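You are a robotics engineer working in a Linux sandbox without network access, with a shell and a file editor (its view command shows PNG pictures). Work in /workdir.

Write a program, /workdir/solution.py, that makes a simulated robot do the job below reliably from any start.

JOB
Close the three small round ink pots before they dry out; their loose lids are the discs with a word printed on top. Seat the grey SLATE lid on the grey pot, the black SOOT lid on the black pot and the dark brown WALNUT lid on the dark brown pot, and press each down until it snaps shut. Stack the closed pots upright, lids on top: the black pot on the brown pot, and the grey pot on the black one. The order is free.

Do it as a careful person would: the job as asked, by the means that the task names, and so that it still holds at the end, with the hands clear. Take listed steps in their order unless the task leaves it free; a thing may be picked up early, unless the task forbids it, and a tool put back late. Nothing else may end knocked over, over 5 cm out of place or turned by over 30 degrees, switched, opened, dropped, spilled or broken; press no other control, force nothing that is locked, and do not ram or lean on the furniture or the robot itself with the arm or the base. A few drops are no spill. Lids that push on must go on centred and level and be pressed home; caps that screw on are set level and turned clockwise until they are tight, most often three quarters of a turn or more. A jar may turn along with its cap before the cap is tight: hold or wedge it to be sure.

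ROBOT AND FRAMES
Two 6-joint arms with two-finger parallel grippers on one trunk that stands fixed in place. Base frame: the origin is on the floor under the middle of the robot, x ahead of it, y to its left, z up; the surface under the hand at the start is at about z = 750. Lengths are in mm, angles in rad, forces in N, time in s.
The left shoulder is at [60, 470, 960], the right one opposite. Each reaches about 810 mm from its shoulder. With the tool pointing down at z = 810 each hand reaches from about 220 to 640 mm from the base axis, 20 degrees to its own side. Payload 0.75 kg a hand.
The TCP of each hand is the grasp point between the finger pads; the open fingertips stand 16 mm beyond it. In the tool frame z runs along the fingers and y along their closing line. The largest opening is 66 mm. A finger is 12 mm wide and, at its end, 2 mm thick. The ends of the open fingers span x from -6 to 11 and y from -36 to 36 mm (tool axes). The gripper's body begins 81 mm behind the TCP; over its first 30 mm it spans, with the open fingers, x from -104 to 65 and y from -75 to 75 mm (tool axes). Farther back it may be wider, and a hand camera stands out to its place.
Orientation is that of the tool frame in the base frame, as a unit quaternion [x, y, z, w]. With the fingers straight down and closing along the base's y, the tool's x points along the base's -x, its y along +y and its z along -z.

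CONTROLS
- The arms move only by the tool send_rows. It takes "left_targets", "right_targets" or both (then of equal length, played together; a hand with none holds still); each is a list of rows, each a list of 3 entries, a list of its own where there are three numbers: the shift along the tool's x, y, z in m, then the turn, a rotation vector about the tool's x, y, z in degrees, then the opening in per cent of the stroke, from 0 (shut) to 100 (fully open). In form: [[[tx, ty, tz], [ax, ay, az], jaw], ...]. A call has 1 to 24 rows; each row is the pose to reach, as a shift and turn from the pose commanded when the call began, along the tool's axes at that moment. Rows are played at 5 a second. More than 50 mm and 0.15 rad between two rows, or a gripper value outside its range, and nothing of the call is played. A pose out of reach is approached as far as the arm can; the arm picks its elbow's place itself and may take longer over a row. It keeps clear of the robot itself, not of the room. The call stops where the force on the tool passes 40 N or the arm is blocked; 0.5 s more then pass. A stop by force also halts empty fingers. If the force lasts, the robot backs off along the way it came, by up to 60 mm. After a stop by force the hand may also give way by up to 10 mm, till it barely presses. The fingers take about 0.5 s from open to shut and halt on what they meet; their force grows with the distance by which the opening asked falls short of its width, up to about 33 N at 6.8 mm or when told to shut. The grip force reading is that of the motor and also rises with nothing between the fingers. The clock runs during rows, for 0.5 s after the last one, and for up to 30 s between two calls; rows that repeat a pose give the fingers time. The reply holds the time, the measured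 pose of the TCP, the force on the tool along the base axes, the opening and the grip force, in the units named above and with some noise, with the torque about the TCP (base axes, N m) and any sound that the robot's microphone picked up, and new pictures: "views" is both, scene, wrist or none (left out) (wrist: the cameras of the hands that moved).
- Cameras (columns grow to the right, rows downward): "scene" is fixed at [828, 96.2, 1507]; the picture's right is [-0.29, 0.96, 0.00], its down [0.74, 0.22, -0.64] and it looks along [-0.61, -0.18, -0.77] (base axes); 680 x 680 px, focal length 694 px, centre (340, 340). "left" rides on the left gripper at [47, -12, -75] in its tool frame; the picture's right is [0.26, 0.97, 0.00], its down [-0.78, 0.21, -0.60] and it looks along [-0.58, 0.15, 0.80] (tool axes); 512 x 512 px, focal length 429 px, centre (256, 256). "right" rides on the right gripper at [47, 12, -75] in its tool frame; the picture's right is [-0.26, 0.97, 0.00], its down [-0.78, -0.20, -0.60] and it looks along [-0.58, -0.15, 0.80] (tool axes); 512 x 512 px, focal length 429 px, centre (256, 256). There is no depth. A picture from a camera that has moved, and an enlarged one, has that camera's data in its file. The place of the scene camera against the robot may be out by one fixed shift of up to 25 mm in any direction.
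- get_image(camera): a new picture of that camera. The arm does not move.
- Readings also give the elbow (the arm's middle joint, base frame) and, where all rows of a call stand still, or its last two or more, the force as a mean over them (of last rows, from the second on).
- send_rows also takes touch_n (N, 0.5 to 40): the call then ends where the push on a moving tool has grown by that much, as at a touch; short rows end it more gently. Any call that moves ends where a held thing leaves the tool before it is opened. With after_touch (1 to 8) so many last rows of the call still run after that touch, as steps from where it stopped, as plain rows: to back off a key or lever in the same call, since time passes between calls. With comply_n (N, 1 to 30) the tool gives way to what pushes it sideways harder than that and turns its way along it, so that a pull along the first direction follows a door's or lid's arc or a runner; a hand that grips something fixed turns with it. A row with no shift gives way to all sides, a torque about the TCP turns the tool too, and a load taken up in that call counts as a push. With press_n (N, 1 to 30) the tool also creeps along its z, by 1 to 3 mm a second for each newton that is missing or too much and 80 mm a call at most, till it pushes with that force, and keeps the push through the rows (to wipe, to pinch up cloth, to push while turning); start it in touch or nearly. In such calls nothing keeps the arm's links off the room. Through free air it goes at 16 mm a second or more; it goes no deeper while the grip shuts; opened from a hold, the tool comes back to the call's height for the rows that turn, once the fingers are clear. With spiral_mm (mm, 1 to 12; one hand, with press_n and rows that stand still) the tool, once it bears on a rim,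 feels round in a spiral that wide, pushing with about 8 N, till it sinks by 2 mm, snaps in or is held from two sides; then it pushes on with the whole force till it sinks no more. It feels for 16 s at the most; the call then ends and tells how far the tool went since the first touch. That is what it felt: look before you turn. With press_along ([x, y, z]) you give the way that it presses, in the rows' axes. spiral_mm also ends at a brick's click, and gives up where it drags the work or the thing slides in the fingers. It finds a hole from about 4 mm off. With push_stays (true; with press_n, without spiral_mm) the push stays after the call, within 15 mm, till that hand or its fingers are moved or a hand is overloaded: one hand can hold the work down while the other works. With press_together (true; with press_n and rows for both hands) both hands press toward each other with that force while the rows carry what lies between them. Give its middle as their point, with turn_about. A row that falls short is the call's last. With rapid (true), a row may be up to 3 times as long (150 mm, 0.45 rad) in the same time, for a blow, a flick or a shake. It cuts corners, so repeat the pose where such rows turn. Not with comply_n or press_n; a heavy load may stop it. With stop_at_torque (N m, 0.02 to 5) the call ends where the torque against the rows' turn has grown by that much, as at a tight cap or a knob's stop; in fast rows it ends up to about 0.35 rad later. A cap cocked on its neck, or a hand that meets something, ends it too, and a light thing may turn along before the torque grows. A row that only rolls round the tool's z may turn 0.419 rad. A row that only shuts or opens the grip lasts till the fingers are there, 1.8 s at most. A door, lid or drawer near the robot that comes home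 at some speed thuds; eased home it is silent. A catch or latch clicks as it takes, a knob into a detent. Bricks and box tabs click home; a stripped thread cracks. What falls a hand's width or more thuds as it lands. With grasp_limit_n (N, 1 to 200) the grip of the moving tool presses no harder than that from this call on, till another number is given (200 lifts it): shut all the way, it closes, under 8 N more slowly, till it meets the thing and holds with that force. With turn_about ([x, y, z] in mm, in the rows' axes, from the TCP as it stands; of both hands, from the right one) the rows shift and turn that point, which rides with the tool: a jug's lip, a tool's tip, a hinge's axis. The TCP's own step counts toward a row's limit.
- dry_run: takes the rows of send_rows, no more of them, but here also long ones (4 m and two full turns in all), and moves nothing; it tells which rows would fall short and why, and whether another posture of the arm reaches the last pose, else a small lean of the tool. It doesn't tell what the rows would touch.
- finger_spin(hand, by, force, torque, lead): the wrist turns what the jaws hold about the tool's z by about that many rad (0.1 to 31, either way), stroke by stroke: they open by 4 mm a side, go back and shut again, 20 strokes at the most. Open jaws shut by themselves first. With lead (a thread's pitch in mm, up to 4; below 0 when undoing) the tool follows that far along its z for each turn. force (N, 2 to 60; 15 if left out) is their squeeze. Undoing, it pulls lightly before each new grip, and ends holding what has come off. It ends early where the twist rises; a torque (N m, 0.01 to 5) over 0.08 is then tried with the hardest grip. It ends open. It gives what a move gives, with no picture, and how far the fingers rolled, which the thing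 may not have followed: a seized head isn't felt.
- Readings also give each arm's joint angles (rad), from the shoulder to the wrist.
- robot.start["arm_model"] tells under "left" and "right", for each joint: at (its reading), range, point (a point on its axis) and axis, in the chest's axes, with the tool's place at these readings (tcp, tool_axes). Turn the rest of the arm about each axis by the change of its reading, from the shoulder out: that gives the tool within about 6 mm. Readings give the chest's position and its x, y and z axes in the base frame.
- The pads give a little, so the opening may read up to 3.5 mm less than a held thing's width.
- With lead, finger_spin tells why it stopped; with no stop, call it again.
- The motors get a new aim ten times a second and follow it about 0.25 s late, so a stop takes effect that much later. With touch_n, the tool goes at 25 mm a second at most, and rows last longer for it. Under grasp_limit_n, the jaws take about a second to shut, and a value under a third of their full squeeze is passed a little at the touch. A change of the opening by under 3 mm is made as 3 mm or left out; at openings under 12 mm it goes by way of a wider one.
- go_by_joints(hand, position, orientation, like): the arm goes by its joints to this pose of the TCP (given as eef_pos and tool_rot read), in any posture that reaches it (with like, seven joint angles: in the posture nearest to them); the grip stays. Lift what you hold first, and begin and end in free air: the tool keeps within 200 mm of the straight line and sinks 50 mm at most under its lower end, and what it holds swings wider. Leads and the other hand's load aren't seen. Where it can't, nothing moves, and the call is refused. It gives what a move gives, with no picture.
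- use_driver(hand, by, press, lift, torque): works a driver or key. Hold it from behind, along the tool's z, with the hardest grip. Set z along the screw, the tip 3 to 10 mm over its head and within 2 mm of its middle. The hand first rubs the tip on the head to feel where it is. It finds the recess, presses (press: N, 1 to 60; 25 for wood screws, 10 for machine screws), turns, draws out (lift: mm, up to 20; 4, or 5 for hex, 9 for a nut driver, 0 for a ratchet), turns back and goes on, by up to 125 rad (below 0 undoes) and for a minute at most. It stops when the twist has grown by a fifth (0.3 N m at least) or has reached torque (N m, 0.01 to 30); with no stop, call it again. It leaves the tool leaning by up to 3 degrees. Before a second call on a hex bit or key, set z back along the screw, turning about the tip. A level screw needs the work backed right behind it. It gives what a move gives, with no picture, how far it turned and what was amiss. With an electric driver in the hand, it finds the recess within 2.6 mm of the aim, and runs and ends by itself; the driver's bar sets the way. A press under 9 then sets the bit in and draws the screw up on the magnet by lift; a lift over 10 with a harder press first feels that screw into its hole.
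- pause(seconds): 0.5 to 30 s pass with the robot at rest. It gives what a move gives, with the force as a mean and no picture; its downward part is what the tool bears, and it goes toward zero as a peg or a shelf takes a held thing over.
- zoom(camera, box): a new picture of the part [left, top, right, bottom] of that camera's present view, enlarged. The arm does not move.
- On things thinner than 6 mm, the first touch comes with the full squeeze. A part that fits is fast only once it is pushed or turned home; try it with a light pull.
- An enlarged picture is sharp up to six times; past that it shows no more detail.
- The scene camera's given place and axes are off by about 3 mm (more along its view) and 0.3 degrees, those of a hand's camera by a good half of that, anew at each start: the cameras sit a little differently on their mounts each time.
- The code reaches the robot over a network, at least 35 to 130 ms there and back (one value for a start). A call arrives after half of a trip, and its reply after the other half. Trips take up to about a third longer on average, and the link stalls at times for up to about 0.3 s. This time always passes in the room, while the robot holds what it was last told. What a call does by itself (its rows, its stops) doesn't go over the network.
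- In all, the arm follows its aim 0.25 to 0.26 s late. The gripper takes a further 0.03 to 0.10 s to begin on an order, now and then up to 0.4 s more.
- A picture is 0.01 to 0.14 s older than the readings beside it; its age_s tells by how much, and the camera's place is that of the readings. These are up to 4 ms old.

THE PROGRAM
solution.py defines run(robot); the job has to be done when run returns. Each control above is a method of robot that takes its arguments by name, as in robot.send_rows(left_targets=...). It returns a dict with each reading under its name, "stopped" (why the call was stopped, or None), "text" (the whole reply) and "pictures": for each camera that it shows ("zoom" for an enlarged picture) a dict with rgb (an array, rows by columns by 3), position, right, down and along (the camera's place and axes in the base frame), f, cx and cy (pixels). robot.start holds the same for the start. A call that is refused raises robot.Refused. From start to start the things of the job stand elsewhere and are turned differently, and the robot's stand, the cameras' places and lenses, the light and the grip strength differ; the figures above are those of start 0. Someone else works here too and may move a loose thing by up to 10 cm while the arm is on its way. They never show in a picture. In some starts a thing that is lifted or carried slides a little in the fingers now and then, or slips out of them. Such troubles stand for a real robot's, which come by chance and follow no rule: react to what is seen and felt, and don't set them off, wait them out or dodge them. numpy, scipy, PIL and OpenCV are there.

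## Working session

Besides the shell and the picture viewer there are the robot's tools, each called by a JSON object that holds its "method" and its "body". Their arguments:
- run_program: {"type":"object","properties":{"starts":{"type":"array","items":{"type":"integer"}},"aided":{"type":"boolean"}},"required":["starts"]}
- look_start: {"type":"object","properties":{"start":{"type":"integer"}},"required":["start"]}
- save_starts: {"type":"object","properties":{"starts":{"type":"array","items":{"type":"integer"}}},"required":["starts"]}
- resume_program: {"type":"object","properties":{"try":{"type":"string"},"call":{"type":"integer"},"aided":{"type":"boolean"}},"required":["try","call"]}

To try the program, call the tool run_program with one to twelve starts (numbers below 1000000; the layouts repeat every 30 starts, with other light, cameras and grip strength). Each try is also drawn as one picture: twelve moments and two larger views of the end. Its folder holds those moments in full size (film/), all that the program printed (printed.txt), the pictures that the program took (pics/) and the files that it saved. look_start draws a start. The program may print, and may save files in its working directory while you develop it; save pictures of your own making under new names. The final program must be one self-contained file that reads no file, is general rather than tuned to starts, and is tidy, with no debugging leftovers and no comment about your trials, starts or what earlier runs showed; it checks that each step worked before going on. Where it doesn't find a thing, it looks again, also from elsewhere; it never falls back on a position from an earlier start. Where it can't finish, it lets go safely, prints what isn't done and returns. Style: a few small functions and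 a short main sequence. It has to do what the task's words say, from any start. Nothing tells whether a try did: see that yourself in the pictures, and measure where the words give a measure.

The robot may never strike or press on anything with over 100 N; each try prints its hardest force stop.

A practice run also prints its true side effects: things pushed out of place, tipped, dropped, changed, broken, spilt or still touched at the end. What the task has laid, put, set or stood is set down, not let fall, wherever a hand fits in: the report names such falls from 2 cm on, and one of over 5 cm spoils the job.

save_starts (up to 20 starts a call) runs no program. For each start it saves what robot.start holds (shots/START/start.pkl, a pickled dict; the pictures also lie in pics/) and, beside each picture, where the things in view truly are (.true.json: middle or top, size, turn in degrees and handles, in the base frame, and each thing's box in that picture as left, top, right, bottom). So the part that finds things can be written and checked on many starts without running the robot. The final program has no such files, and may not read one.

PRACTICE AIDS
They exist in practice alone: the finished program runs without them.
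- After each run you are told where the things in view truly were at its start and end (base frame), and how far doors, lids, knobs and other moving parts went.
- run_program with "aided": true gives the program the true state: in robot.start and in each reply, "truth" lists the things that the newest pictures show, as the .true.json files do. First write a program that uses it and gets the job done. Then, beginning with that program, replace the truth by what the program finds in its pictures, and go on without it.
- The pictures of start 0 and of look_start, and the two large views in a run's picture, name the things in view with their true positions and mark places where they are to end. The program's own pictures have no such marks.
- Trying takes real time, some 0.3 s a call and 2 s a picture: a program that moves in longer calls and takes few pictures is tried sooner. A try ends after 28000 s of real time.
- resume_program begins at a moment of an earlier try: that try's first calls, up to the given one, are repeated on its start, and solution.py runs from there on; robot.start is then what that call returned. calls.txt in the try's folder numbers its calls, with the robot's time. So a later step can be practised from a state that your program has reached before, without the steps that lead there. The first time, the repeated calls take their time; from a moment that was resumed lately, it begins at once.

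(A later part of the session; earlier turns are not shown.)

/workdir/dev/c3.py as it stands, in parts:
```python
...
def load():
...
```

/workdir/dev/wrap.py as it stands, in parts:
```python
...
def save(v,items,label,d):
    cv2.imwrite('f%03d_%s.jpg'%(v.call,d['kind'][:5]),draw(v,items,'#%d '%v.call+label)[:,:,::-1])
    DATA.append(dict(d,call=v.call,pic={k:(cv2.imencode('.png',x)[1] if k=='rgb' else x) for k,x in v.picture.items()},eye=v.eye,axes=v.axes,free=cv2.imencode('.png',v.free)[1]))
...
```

{"method": "run_program", "body": {"starts": [340,341,342,343,344,345,346,347,348,349]}}

```text
start 340: the program ran to its end; ended at 412 s after 294 calls; force stops 0; side effects: none; picture: runs/061_start340/film.png
truly, at the start (base frame, mm): walnut ink pot middle [339.0, 206.0, 758.0], turned -44.0 degrees; soot ink pot middle [471.0, -28.0, 759.0], turned -57.0 degrees; slate ink pot middle [506.0, -106.0, 757.0], turned -67.0 degrees; walnut ink pot lid middle [360.0, 140.0, 753.0], turned -90.0 degrees; soot ink pot lid middle [360.0, 0.0, 753.0], turned -90.0 degrees; slate ink pot lid middle [360.0, -140.0, 753.0], turned -90.0 degrees; washi tape roll middle [410.0, -260.0, 757.0], turned -90.0 degrees; chipboard card middle [595.0, 295.0, 750.0], turned -87.0 degrees; album tie middle [643.0, 181.0, 752.0]; journal card middle [635.0, 79.0, 766.0], turned 114.0 degrees; red album page middle [644.0, 63.0, 766.0], turned to 180.5 degrees (shut 0.0, open 180.0); album tie middle [662.0, 173.0, 752.0]; album cover middle [642.0, 63.0, 756.0], turned to 180.5 degrees (shut 0.0, open 180.0); chipboard tag middle [585.0, 430.0, 750.0], turned -2.0 degrees; album tie middle [659.0, -207.0, 753.0]; chipboard card middle [690.0, 300.0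, 750.0], turned -94.0 degrees
truly, at the end (base frame, mm): walnut ink pot middle [300.0, 172.0, 758.0], turned -44.0 degrees; soot ink pot middle [301.0, 173.0, 777.0], turned -40.0 degrees; slate ink pot middle [301.0, 173.0, 795.0], turned -40.0 degrees; walnut ink pot lid middle [300.0, 172.0, 764.0], turned -93.0 degrees; soot ink pot lid middle [301.0, 173.0, 784.0], turned -83.0 degrees; washi tape roll middle [410.0, -260.0, 757.0], turned -90.0 degrees; slate ink pot lid middle [301.0, 173.0, 800.0], turned -74.0 degrees; rubber stamp middle [575.0, -525.0, 764.0], turned -84.0 degrees; rubber stamp middle [635.0, -522.0, 764.0], turned -95.0 degrees
truly, parts that move: red album page turns from 0 (shut) to 180 (open) degrees: 180.5 at the start, 180.5 to 180.5 on the way, 180.5 at the end; album cover turns from 0 (shut) to 180 (open) degrees: 180.5 at the start, 180.5 to 180.5 on the way, 180.5 at the end; olive album page turns from 0 (shut) to 180 (open) degrees: -0 at the start, -0 to -0 on the way, -0 at the end; striped album page turns from 0 (shut) to 180 (open) degrees: -0 at the start, -0 to -0 on the way, -0 at the end; brown album page turns from 0 (shut) to 180 (open) degrees: -0 at the start, -0 to -0 on the way, -0 at the end
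Trouble: it is not where it was
The pots are closed and stacked.

start 341: the program ran to its end; ended at 323 s after 240 calls; force stops 0; side effects: none; picture: runs/061_start341/film.png
truly, at the start (base frame, mm): walnut ink pot middle [452.0, 48.0, 758.0], turned 107.0 degrees; soot ink pot middle [445.0, -34.0, 759.0], turned -156.0 degrees; slate ink pot middle [481.0, -319.0, 757.0], turned 139.0 degrees; walnut ink pot lid middle [360.0, 90.0, 753.0], turned -90.0 degrees; soot ink pot lid middle [360.0, -50.0, 753.0], turned -90.0 degrees; washi tape roll middle [410.0, -310.0, 757.0], turned -90.0 degrees; slate ink pot lid middle [360.0, -190.0, 753.0], turned -90.0 degrees; chipboard card middle [595.0, 245.0, 750.0], turned -87.0 degrees; album tie middle [643.0, 131.0, 752.0]; journal card middle [635.0, 30.0, 766.0], turned 114.0 degrees; album tie middle [659.0, -257.0, 753.0]; red album page middle [644.0, 13.0, 766.0], turned to 180.5 degrees (shut 0.0, open 180.0); album tie middle [662.0, 124.0, 752.0]; album cover middle [642.0, 13.0, 756.0], turned to 180.5 degrees (shut 0.0, open 180.0); album tie middle [678.0, -280.0, 753.0]; striped album page middle [710.0, -133.0, 782.0], turned to -0.0 degrees (shut 0.0, open 180.0)
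truly, at the end (base frame, mm): walnut ink pot middle [451.0, 50.0, 758.0], turned 107.0 degrees; soot ink pot middle [452.0, 49.0, 777.0], turned -150.0 degrees; slate ink pot middle [452.0, 50.0, 795.0], turned -129.0 degrees; walnut ink pot lid middle [451.0, 50.0, 764.0], turned -85.0 degrees; soot ink pot lid middle [452.0, 49.0, 784.0], turned -89.0 degrees; washi tape roll middle [410.0, -310.0, 757.0], turned -90.0 degrees; rubber stamp middle [575.0, -575.0, 764.0], turned -84.0 degrees; chipboard card middle [595.0, 245.0, 750.0], turned -87.0 degrees; rubber stamp middle [635.0, -572.0, 764.0], turned -95.0 degrees; slate ink pot lid middle [452.0, 50.0, 800.0], turned -21.0 degrees
truly, parts that move: red album page turns from 0 (shut) to 180 (open) degrees: 180.5 at the start, 180.5 to 180.5 on the way, 180.5 at the end; album cover turns from 0 (shut) to 180 (open) degrees: 180.5 at the start, 180.5 to 180.5 on the way, 180.5 at the end; striped album page turns from 0 (shut) to 180 (open) degrees: -0 at the start, -0 to -0 on the way, -0 at the end; olive album page turns from 0 (shut) to 180 (open) degrees: -0 at the start, -0 to -0 on the way, -0 at the end; brown album page turns from 0 (shut) to 180 (open) degrees: -0 at the start, -0 to -0 on the way, -0 at the end
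The pots are closed and stacked.

start 342: the program ran to its end; ended at 398 s after 283 calls; force stops 0; side effects: none; picture: runs/061_start342/film.png
truly, at the start (base frame, mm): walnut ink pot middle [543.0, 126.0, 758.0], turned -129.0 degrees; soot ink pot middle [391.0, -69.0, 759.0], turned 7.0 degrees; slate ink pot middle [560.0, -191.0, 757.0], turned 160.0 degrees; walnut ink pot lid middle [410.0, 140.0, 753.0], turned -90.0 degrees; soot ink pot lid middle [410.0, 0.0, 753.0], turned -90.0 degrees; washi tape roll middle [460.0, -260.0, 757.0], turned -90.0 degrees; slate ink pot lid middle [410.0, -140.0, 753.0], turned -90.0 degrees; album tie middle [709.0, -207.0, 753.0]; album tie middle [728.0, -230.0, 753.0]; grid craft mat middle [759.0, -229.0, 751.0], turned -90.0 degrees; rubber stamp middle [625.0, -525.0, 764.0], turned -84.0 degrees; striped album page middle [760.0, -83.0, 782.0], turned to -0.0 degrees (shut 0.0, open 180.0); olive album page middle [757.0, -83.0, 773.0], turned to -0.0 degrees (shut 0.0, open 180.0); brown album page middle [758.0, -83.0, 764.0], turned to -0.0 degrees (shut 0.0, open 180.0); lace tag middle [767.0, -72.0, 785.0], turned -44.0 degrees; paper bag album middle [756.0, -80.0, 767.0], turned -66.0 degrees
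truly, at the end (base frame, mm): walnut ink pot middle [542.0, 128.0, 758.0], turned -129.0 degrees; soot ink pot middle [541.0, 128.0, 777.0], turned 21.0 degrees; slate ink pot middle [541.0, 127.0, 795.0], turned -155.0 degrees; walnut ink pot lid middle [542.0, 128.0, 764.0], turned -70.0 degrees; soot ink pot lid middle [541.0, 128.0, 784.0], turned -79.0 degrees; washi tape roll middle [460.0, -260.0, 757.0], turned -90.0 degrees; rubber stamp middle [625.0, -525.0, 764.0], turned -84.0 degrees; slate ink pot lid middle [541.0, 127.0, 800.0], turned -59.0 degrees; chipboard card middle [645.0, 295.0, 750.0], turned -87.0 degrees
truly, parts that move: striped album page turns from 0 (shut) to 180 (open) degrees: -0 at the start, -0 to -0 on the way, -0 at the end; olive album page turns from 0 (shut) to 180 (open) degrees: -0 at the start, -0 to -0 on the way, -0 at the end; brown album page turns from 0 (shut) to 180 (open) degrees: -0 at the start, -0 to -0 on the way, -0 at the end; red album page turns from 0 (shut) to 180 (open) degrees: 180.5 at the start, 180.5 to 180.5 on the way, 180.5 at the end; album cover turns from 0 (shut) to 180 (open) degrees: 180.5 at the start, 180.5 to 180.5 on the way, 180.5 at the end
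The pots are closed and stacked.

start 343: the program ran to its end; ended at 316 s after 240 calls; force stops 0; side effects: none; picture: runs/061_start343/film.png
truly, at the start (base frame, mm): walnut ink pot middle [510.0, 3.0, 758.0], turned 158.0 degrees; soot ink pot middle [428.0, -116.0, 759.0], turned -153.0 degrees; slate ink pot middle [540.0, -120.0, 757.0], turned -170.0 degrees; walnut ink pot lid middle [410.0, 90.0, 753.0], turned -90.0 degrees; soot ink pot lid middle [410.0, -50.0, 753.0], turned -90.0 degrees; slate ink pot lid middle [410.0, -190.0, 753.0], turned -90.0 degrees; washi tape roll middle [460.0, -310.0, 757.0], turned -90.0 degrees; journal card middle [685.0, 29.0, 766.0], turned 114.0 degrees; red album page middle [694.0, 13.0, 766.0], turned to 180.5 degrees (shut 0.0, open 180.0); album cover middle [692.0, 13.0, 756.0], turned to 180.5 degrees (shut 0.0, open 180.0); album tie middle [693.0, 131.0, 752.0]; chipboard card middle [645.0, 245.0, 750.0], turned -87.0 degrees; album tie middle [709.0, -257.0, 753.0]; album tie middle [712.0, 123.0, 752.0]; album tie middle [728.0, -280.0, 753.0]
truly, at the end (base frame, mm): walnut ink pot middle [460.0, 32.0, 758.0], turned 159.0 degrees; soot ink pot middle [461.0, 33.0, 777.0], turned -135.0 degrees; slate ink pot middle [461.0, 33.0, 795.0], turned -155.0 degrees; walnut ink pot lid middle [460.0, 32.0, 764.0], turned -80.0 degrees; soot ink pot lid middle [461.0, 33.0, 784.0], turned -79.0 degrees; washi tape roll middle [460.0, -310.0, 757.0], turned -90.0 degrees; rubber stamp middle [625.0, -575.0, 764.0], turned -84.0 degrees
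truly, parts that move: red album page turns from 0 (shut) to 180 (open) degrees: 180.5 at the start, 180.5 to 180.5 on the way, 180.5 at the end; album cover turns from 0 (shut) to 180 (open) degrees: 180.5 at the start, 180.5 to 180.5 on the way, 180.5 at the end; striped album page turns from 0 (shut) to 180 (open) degrees: -0 at the start, -0 to -0 on the way, -0 at the end; olive album page turns from 0 (shut) to 180 (open) degrees: -0 at the start, -0 to -0 on the way, -0 at the end; brown album page turns from 0 (shut) to 180 (open) degrees: -0 at the start, -0 to -0 on the way, -0 at the end
Trouble: it is not where it was
The pots are closed and stacked.

start 344: the program ran to its end; ended at 344 s after 263 calls; force stops 0; side effects: none; picture: runs/061_start344/film.png
truly, at the start (base frame, mm): walnut ink pot middle [383.0, 77.0, 758.0], turned -90.0 degrees; soot ink pot middle [491.0, -19.0, 759.0], turned 132.0 degrees; slate ink pot middle [432.0, -148.0, 757.0], turned -19.0 degrees; walnut ink pot lid middle [360.0, 140.0, 753.0], turned -90.0 degrees; soot ink pot lid middle [360.0, 0.0, 753.0], turned -90.0 degrees; slate ink pot lid middle [360.0, -140.0, 753.0], turned -90.0 degrees; chipboard card middle [595.0, 295.0, 750.0], turned -87.0 degrees; washi tape roll middle [410.0, -260.0, 757.0], turned -90.0 degrees; album tie middle [643.0, 181.0, 752.0]; album tie middle [662.0, 173.0, 752.0]; chipboard tag middle [585.0, 430.0, 750.0], turned -2.0 degrees; journal card middle [635.0, 79.0, 766.0], turned 114.0 degrees; red album page middle [644.0, 63.0, 766.0], turned to 180.5 degrees (shut 0.0, open 180.0); album cover middle [642.0, 63.0, 756.0], turned to 180.5 degrees (shut 0.0, open 180.0); chipboard card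 middle [690.0, 300.0, 750.0], turned -94.0 degrees; chipboard tag middle [695.0, 430.0, 750.0], turned 3.0 degrees
truly, at the end (base frame, mm): walnut ink pot middle [425.0, 132.0, 758.0], turned -64.0 degrees; soot ink pot middle [426.0, 133.0, 777.0], turned 120.0 degrees; slate ink pot middle [425.0, 133.0, 795.0], turned 12.0 degrees; walnut ink pot lid middle [425.0, 132.0, 764.0], turned -85.0 degrees; soot ink pot lid middle [426.0, 133.0, 784.0], turned -116.0 degrees; washi tape roll middle [410.0, -260.0, 757.0], turned -90.0 degrees; rubber stamp middle [575.0, -525.0, 764.0], turned -84.0 degrees; slate ink pot lid middle [425.0, 133.0, 800.0], turned -66.0 degrees; chipboard card middle [595.0, 295.0, 750.0], turned -87.0 degrees; rubber stamp middle [635.0, -522.0, 764.0], turned -95.0 degrees
truly, parts that move: red album page turns from 0 (shut) to 180 (open) degrees: 180.5 at the start, 180.5 to 180.5 on the way, 180.5 at the end; album cover turns from 0 (shut) to 180 (open) degrees: 180.5 at the start, 180.5 to 180.5 on the way, 180.5 at the end; striped album page turns from 0 (shut) to 180 (open) degrees: -0 at the start, -0 to -0 on the way, -0 at the end; olive album page turns from 0 (shut) to 180 (open) degrees: -0 at the start, -0 to -0 on the way, -0 at the end; brown album page turns from 0 (shut) to 180 (open) degrees: -0 at the start, -0 to -0 on the way, -0 at the end
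Trouble: it is not where it was
The pots are closed and stacked.

start 345: the program ran to its end; ended at 379 s after 276 calls; force stops 0; side effects: none; picture: runs/061_start345/film.png
truly, at the start (base frame, mm): walnut ink pot middle [407.0, 209.0, 758.0], turned -37.0 degrees; soot ink pot middle [485.0, -59.0, 759.0], turned 55.0 degrees; slate ink pot middle [489.0, -287.0, 757.0], turned 48.0 degrees; walnut ink pot lid middle [360.0, 90.0, 753.0], turned -90.0 degrees; soot ink pot lid middle [360.0, -50.0, 753.0], turned -90.0 degrees; slate ink pot lid middle [360.0, -190.0, 753.0], turned -90.0 degrees; washi tape roll middle [410.0, -310.0, 757.0], turned -90.0 degrees; album tie middle [659.0, -257.0, 753.0]; album tie middle [678.0, -280.0, 753.0]; striped album page middle [710.0, -133.0, 782.0], turned to -0.0 degrees (shut 0.0, open 180.0); journal card middle [635.0, 29.0, 766.0], turned 114.0 degrees; olive album page middle [707.0, -133.0, 773.0], turned to -0.0 degrees (shut 0.0, open 180.0); lace tag middle [717.0, -122.0, 785.0], turned -44.0 degrees; red album page middle [644.0, 13.0, 766.0], turned to 180.5 degrees (shut 0.0, open 180.0); brown album page middle [708.0, -133.0, 764.0], turned to -0.0 degrees (shut 0.0, open 180.0); paper bag album middle [706.0, -130.0, 767.0], turned -66.0 degrees
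truly, at the end (base frame, mm): walnut ink pot middle [406.0, 209.0, 758.0], turned -37.0 degrees; soot ink pot middle [406.0, 210.0, 777.0], turned 150.0 degrees; slate ink pot middle [407.0, 210.0, 795.0], turned 105.0 degrees; walnut ink pot lid middle [406.0, 209.0, 764.0], turned -74.0 degrees; soot ink pot lid middle [406.0, 210.0, 784.0], turned -5.0 degrees; washi tape roll middle [410.0, -310.0, 757.0], turned -90.0 degrees; slate ink pot lid middle [407.0, 210.0, 800.0], turned -53.0 degrees; rubber stamp middle [575.0, -575.0, 764.0], turned -84.0 degrees; chipboard card middle [595.0, 245.0, 750.0], turned -87.0 degrees; rubber stamp middle [635.0, -572.0, 764.0], turned -95.0 degrees
truly, parts that move: striped album page turns from 0 (shut) to 180 (open) degrees: -0 at the start, -0 to -0 on the way, -0 at the end; olive album page turns from 0 (shut) to 180 (open) degrees: -0 at the start, -0 to -0 on the way, -0 at the end; red album page turns from 0 (shut) to 180 (open) degrees: 180.5 at the start, 180.5 to 180.5 on the way, 180.5 at the end; brown album page turns from 0 (shut) to 180 (open) degrees: -0 at the start, -0 to -0 on the way, -0 at the end; album cover turns from 0 (shut) to 180 (open) degrees: 180.5 at the start, 180.5 to 180.5 on the way, 180.5 at the end
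The pots are closed and stacked.

start 346: the program ran to its end; ended at 402 s after 301 calls; force stops 0; side effects: none; picture: runs/061_start346/film.png
truly, at the start (base frame, mm): walnut ink pot middle [480.0, 120.0, 758.0], turned 141.0 degrees; soot ink pot middle [440.0, -92.0, 759.0], turned 63.0 degrees; slate ink pot middle [434.0, -213.0, 757.0], turned -46.0 degrees; walnut ink pot lid middle [360.0, 40.0, 753.0], turned -90.0 degrees; soot ink pot lid middle [360.0, -100.0, 753.0], turned -90.0 degrees; slate ink pot lid middle [360.0, -240.0, 753.0], turned -90.0 degrees; washi tape roll middle [410.0, -360.0, 757.0], turned -90.0 degrees; chipboard card middle [595.0, 195.0, 750.0], turned -87.0 degrees; album tie middle [643.0, 81.0, 752.0]; journal card middle [635.0, -21.0, 766.0], turned 114.0 degrees; album tie middle [662.0, 73.0, 752.0]; red album page middle [644.0, -37.0, 766.0], turned to 180.5 degrees (shut 0.0, open 180.0); album cover middle [642.0, -37.0, 756.0], turned to 180.5 degrees (shut 0.0, open 180.0); chipboard tag middle [585.0, 330.0, 750.0], turned -2.0 degrees; chipboard card middle [690.0, 200.0, 750.0], turned -94.0 degrees; album tie middle [659.0, -307.0, 753.0]
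truly, at the end (base frame, mm): walnut ink pot middle [479.0, 121.0, 758.0], turned 141.0 degrees; soot ink pot middle [479.0, 119.0, 777.0], turned 94.0 degrees; slate ink pot middle [479.0, 118.0, 795.0], turned -5.0 degrees; walnut ink pot lid middle [479.0, 121.0, 764.0], turned -75.0 degrees; soot ink pot lid middle [479.0, 119.0, 784.0], turned -65.0 degrees; washi tape roll middle [410.0, -360.0, 757.0], turned -90.0 degrees; colored pencil middle [385.0, 584.0, 753.0], turned -117.0 degrees; colored pencil middle [398.0, 651.0, 753.0], turned -103.0 degrees; torn blotted tag middle [578.0, 465.0, 750.0], turned -76.0 degrees; colored pencil middle [406.0, 694.0, 753.0], turned -97.0 degrees; chipboard tag middle [585.0, 330.0, 750.0], turned -2.0 degrees; slate ink pot lid middle [479.0, 118.0, 800.0], turned -53.0 degrees; rubber stamp middle [575.0, -625.0, 764.0], turned -84.0 degrees; chipboard card middle [595.0, 195.0, 750.0], turned -87.0 degrees; rubber stamp middle [635.0, -622.0, 764.0], turned -95.0 degrees; album tie middle [659.0, -307.0, 753.0]
truly, parts that move: red album page turns from 0 (shut) to 180 (open) degrees: 180.5 at the start, 180.5 to 180.5 on the way, 180.5 at the end; album cover turns from 0 (shut) to 180 (open) degrees: 180.5 at the start, 180.5 to 180.5 on the way, 180.5 at the end; olive album page turns from 0 (shut) to 180 (open) degrees: -0 at the start, -0 to -0 on the way, -0 at the end; striped album page turns from 0 (shut) to 180 (open) degrees: -0 at the start, -0 to -0 on the way, -0 at the end; brown album page turns from 0 (shut) to 180 (open) degrees: -0 at the start, -0 to -0 on the way, -0 at the end
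The pots are closed and stacked.

start 347: the program ran to its end; ended at 423 s after 276 calls; force stops 0; side effects: none; picture: runs/061_start347/film.png
truly, at the start (base frame, mm): walnut ink pot middle [315.0, 150.0, 758.0], turned -169.0 degrees; soot ink pot middle [421.0, -24.0, 759.0], turned -178.0 degrees; slate ink pot middle [461.0, -261.0, 757.0], turned -130.0 degrees; walnut ink pot lid middle [310.0, 90.0, 753.0], turned -90.0 degrees; soot ink pot lid middle [310.0, -50.0, 753.0], turned -90.0 degrees; slate ink pot lid middle [310.0, -190.0, 753.0], turned -90.0 degrees; washi tape roll middle [360.0, -310.0, 757.0], turned -90.0 degrees; album tie middle [609.0, -257.0, 753.0]; striped album page middle [660.0, -133.0, 782.0], turned to -0.0 degrees (shut 0.0, open 180.0); album tie middle [628.0, -280.0, 753.0]; olive album page middle [657.0, -133.0, 773.0], turned to -0.0 degrees (shut 0.0, open 180.0); lace tag middle [667.0, -122.0, 785.0], turned -44.0 degrees; brown album page middle [658.0, -133.0, 764.0], turned to -0.0 degrees (shut 0.0, open 180.0); paper bag album middle [656.0, -130.0, 767.0], turned -66.0 degrees; chipboard card middle [545.0, 245.0, 750.0], turned -87.0 degrees; red album page middle [594.0, 13.0, 766.0], turned to 180.5 degrees (shut 0.0, open 180.0)
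truly, at the end (base frame, mm): walnut ink pot middle [315.0, 151.0, 758.0], turned -169.0 degrees; soot ink pot middle [315.0, 150.0, 777.0], turned -170.0 degrees; slate ink pot middle [315.0, 151.0, 795.0], turned -84.0 degrees; walnut ink pot lid middle [315.0, 151.0, 764.0], turned -84.0 degrees; soot ink pot lid middle [315.0, 150.0, 784.0], turned -106.0 degrees; washi tape roll middle [360.0, -310.0, 757.0], turned -90.0 degrees; slate ink pot lid middle [315.0, 151.0, 800.0], turned -65.0 degrees; rubber stamp middle [525.0, -575.0, 764.0], turned -84.0 degrees; chipboard card middle [545.0, 245.0, 750.0], turned -87.0 degrees; rubber stamp middle [585.0, -572.0, 764.0], turned -95.0 degrees; album tie middle [609.0, -257.0, 753.0]; album tie middle [628.0, -280.0, 753.0]
truly, parts that move: striped album page turns from 0 (shut) to 180 (open) degrees: -0 at the start, -0 to -0 on the way, -0 at the end; olive album page turns from 0 (shut) to 180 (open) degrees: -0 at the start, -0 to -0 on the way, -0 at the end; brown album page turns from 0 (shut) to 180 (open) degrees: -0 at the start, -0 to -0 on the way, -0 at the end; red album page turns from 0 (shut) to 180 (open) degrees: 180.5 at the start, 180.5 to 180.5 on the way, 180.5 at the end; album cover turns from 0 (shut) to 180 (open) degrees: 180.5 at the start, 180.5 to 180.5 on the way, 180.5 at the end
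The pots are closed and stacked.

start 348: the program ran to its end; ended at 412 s after 311 calls; force stops 0; side effects: none; picture: runs/061_start348/film.png
truly, at the start (base frame, mm): walnut ink pot middle [451.0, 162.0, 758.0], turned -151.0 degrees; soot ink pot middle [387.0, -158.0, 759.0], turned 172.0 degrees; slate ink pot middle [528.0, -376.0, 757.0], turned -178.0 degrees; walnut ink pot lid middle [410.0, 40.0, 753.0], turned -90.0 degrees; soot ink pot lid middle [410.0, -100.0, 753.0], turned -90.0 degrees; slate ink pot lid middle [410.0, -240.0, 753.0], turned -90.0 degrees; washi tape roll middle [460.0, -360.0, 757.0], turned -90.0 degrees; journal card middle [685.0, -21.0, 766.0], turned 114.0 degrees; red album page middle [694.0, -37.0, 766.0], turned to 180.5 degrees (shut 0.0, open 180.0); chipboard card middle [645.0, 195.0, 750.0], turned -87.0 degrees; album cover middle [692.0, -37.0, 756.0], turned to 180.5 degrees (shut 0.0, open 180.0); album tie middle [693.0, 81.0, 752.0]; album tie middle [712.0, 73.0, 752.0]
truly, at the end (base frame, mm): walnut ink pot middle [451.0, 162.0, 758.0], turned -151.0 degrees; soot ink pot middle [452.0, 163.0, 777.0], turned -162.0 degrees; slate ink pot middle [452.0, 162.0, 795.0], turned -141.0 degrees; walnut ink pot lid middle [451.0, 162.0, 764.0], turned -79.0 degrees; soot ink pot lid middle [452.0, 163.0, 784.0], turned -67.0 degrees; washi tape roll middle [460.0, -360.0, 757.0], turned -90.0 degrees; slate ink pot lid middle [452.0, 162.0, 800.0], turned -75.0 degrees; rubber stamp middle [625.0, -625.0, 764.0], turned -84.0 degrees
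truly, parts that move: red album page turns from 0 (shut) to 180 (open) degrees: 180.5 at the start, 180.5 to 180.5 on the way, 180.5 at the end; album cover turns from 0 (shut) to 180 (open) degrees: 180.5 at the start, 180.5 to 180.5 on the way, 180.5 at the end; striped album page turns from 0 (shut) to 180 (open) degrees: -0 at the start, -0 to -0 on the way, -0 at the end; olive album page turns from 0 (shut) to 180 (open) degrees: -0 at the start, -0 to -0 on the way, -0 at the end; brown album page turns from 0 (shut) to 180 (open) degrees: -0 at the start, -0 to -0 on the way, -0 at the end
The pots are closed and stacked.

start 349: the program ran to its end; ended at 374 s after 288 calls; force stops 0; side effects: none; picture: runs/061_start349/film.png
truly, at the start (base frame, mm): walnut ink pot middle [454.0, 153.0, 758.0], turned -142.0 degrees; soot ink pot middle [504.0, -64.0, 759.0], turned -14.0 degrees; slate ink pot middle [422.0, -233.0, 757.0], turned 87.0 degrees; walnut ink pot lid middle [360.0, 90.0, 753.0], turned -90.0 degrees; soot ink pot lid middle [360.0, -50.0, 753.0], turned -90.0 degrees; slate ink pot lid middle [360.0, -190.0, 753.0], turned -90.0 degrees; washi tape roll middle [410.0, -310.0, 757.0], turned -90.0 degrees; chipboard card middle [595.0, 245.0, 750.0], turned -87.0 degrees; album tie middle [643.0, 131.0, 752.0]; journal card middle [635.0, 29.0, 766.0], turned 114.0 degrees; red album page middle [644.0, 13.0, 766.0], turned to 180.5 degrees (shut 0.0, open 180.0); album tie middle [662.0, 123.0, 752.0]; album cover middle [642.0, 13.0, 756.0], turned to 180.5 degrees (shut 0.0, open 180.0); album tie middle [659.0, -257.0, 753.0]; chipboard tag middle [585.0, 380.0, 750.0], turned -2.0 degrees; album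 tie middle [678.0, -280.0, 753.0]
truly, at the end (base frame, mm): walnut ink pot middle [452.0, 153.0, 758.0], turned -143.0 degrees; soot ink pot middle [452.0, 153.0, 777.0], turned 29.0 degrees; slate ink pot middle [451.0, 153.0, 795.0], turned 137.0 degrees; walnut ink pot lid middle [452.0, 153.0, 764.0], turned -80.0 degrees; soot ink pot lid middle [452.0, 153.0, 784.0], turned -70.0 degrees; washi tape roll middle [410.0, -310.0, 757.0], turned -90.0 degrees; slate ink pot lid middle [451.0, 153.0, 800.0], turned -58.0 degrees; rubber stamp middle [575.0, -575.0, 764.0], turned -84.0 degrees; chipboard card middle [595.0, 245.0, 750.0], turned -87.0 degrees; rubber stamp middle [635.0, -572.0, 764.0], turned -95.0 degrees
truly, parts that move: red album page turns from 0 (shut) to 180 (open) degrees: 180.5 at the start, 180.5 to 180.5 on the way, 180.5 at the end; album cover turns from 0 (shut) to 180 (open) degrees: 180.5 at the start, 180.5 to 180.5 on the way, 180.5 at the end; striped album page turns from 0 (shut) to 180 (open) degrees: -0 at the start, -0 to -0 on the way, -0 at the end; olive album page turns from 0 (shut) to 180 (open) degrees: -0 at the start, -0 to -0 on the way, -0 at the end; brown album page turns from 0 (shut) to 180 (open) degrees: -0 at the start, -0 to -0 on the way, -0 at the end
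The pots are closed and stacked.
```

```bash
cd /workdir && python - <<'E'
from PIL import Image, ImageDraw
import glob,json,re
w=320; S=Image.new('RGB',(w*5,w*2))
for i,d in enumerate(sorted(glob.glob('runs/061_*'))):
    fs=sorted(glob.glob(d+'/pics/*.png'))
    k=max(j for j,f in enumerate(fs) if not f.endswith('zoom.png'))
    f=fs[k+1]
    im=Image.open(f).convert('RGB').resize((w,w)); ImageDraw.Draw(im).text((4,4),d[-3:]+' '+f.split('/')[-1],fill=(255,255,0))
    S.paste(im,((i%5)*w,(i//5)*w))
S.save('dev/ends061.png')
w=260; S=Image.new('RGB',(w*6,w*3))
for r,s in enumerate((340,343,344)):
    fs=sorted(glob.glob(f'runs/061_start{s}/pics/*.png'))[3:]
    z=[json.load(open(f[:-3]+'json'))['position'][2] for f in fs]
    k=next(j for j,v in enumerate(z) if v<900)
    print(s,[(f.split('/')[-1],round(v)) for f,v in list(zip(fs,z))[k-3:k+8]])
    before=max(j for j in range(k) if not fs[j].endswith('zoom.png'))
    after=[j for j in range(k,len(fs)) if not fs[j].endswith('zoom.png')][:2]
    for c,j in enumerate([before,before+1,k,*after,after[1]+1]):
        im=Image.open(fs[j]).convert('RGB').resize((w,w)); ImageDraw.Draw(im).text((4,4),f'{s} '+fs[j].split('/')[-1]+' cam z %d'%z[j],fill=(255,255,0))
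        S.paste(im,(c*w,r*w))
S.save('dev/moved061.png')
E
cmp solution.py runs/061_start349/solution.py && echo "solution.py is the tested file"
```

```text
340 [('017_left.png', 975), ('018_zoom.png', 975), ('019_zoom.png', 975), ('022_zoom.png', 883), ('024_left.png', 976), ('025_zoom.png', 977), ('026_zoom.png', 978), ('029_left.png', 976), ('030_zoom.png', 976), ('031_zoom.png', 976), ('035_zoom.png', 882)]
343 [('011_zoom.png', 966), ('014_right.png', 967), ('015_zoom.png', 967), ('018_zoom.png', 856), ('022_left.png', 975), ('023_zoom.png', 975), ('024_zoom.png', 975), ('028_left.png', 974), ('029_zoom.png', 974), ('032_zoom.png', 881), ('034_zoom.png', 872)]
344 [('018_zoom.png', 969), ('019_zoom.png', 969), ('021_zoom.png', 969), ('024_zoom.png', 883), ('026_left.png', 971), ('027_zoom.png', 971), ('028_zoom.png', 971), ('031_left.png', 972), ('032_zoom.png', 972), ('034_zoom.png', 972), ('037_zoom.png', 880)]
solution.py is the tested file
```

View /workdir/dev/ends061.png

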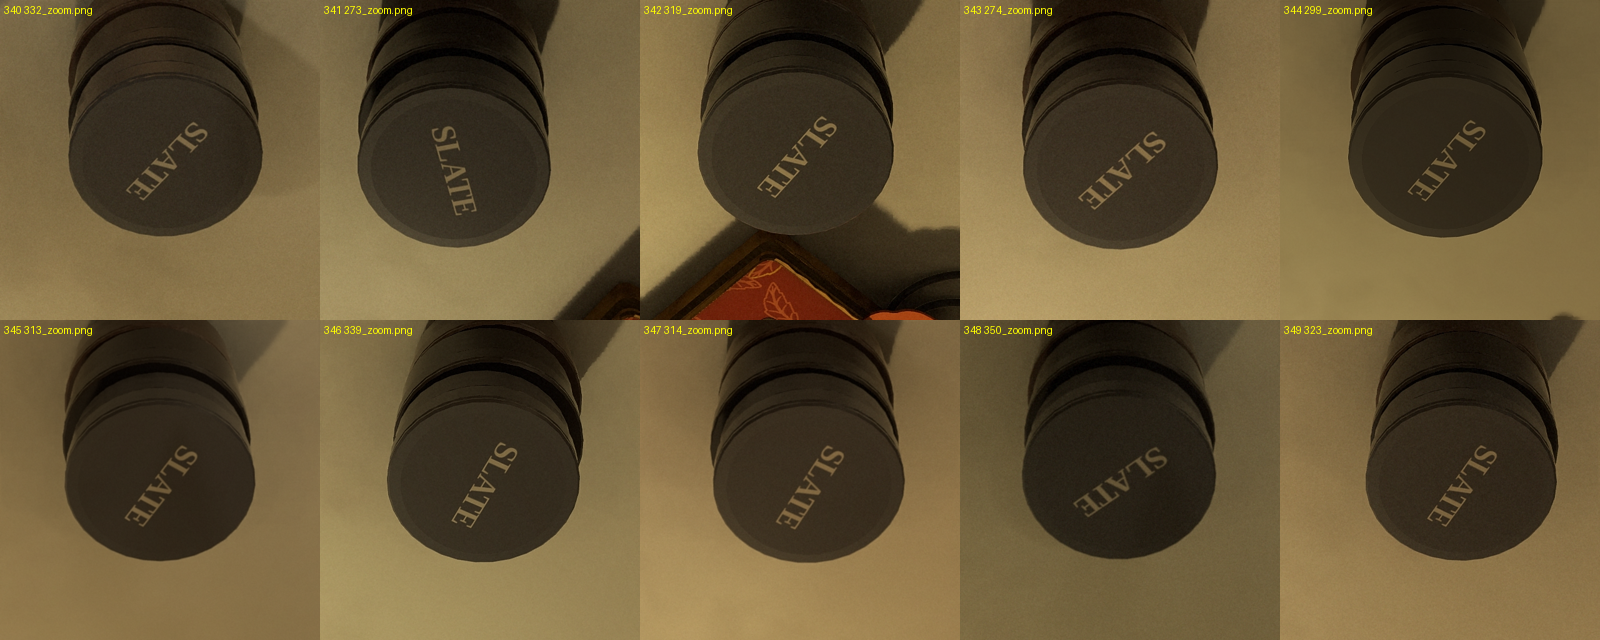

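View /workdir/dev/moved061.png

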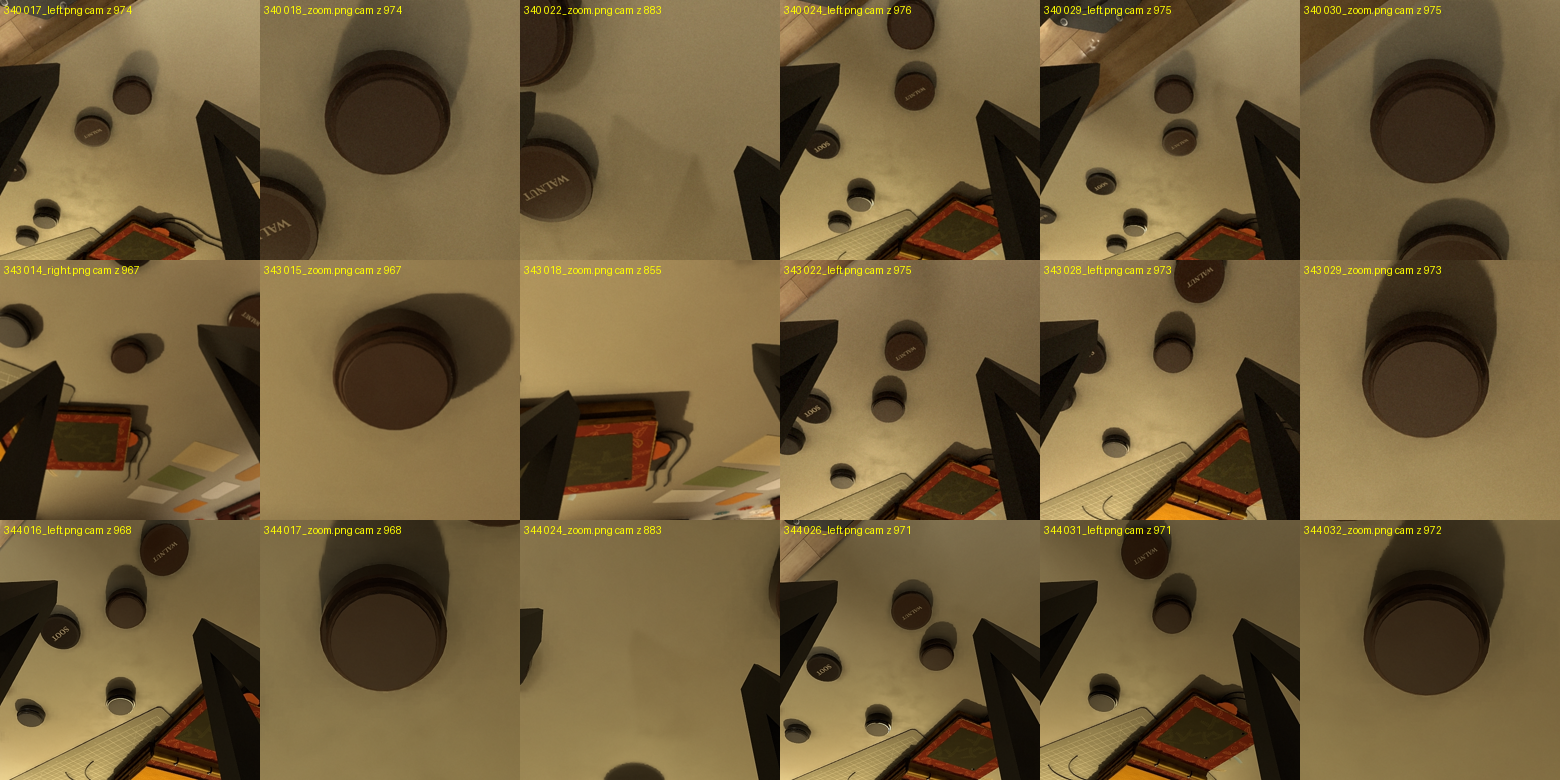

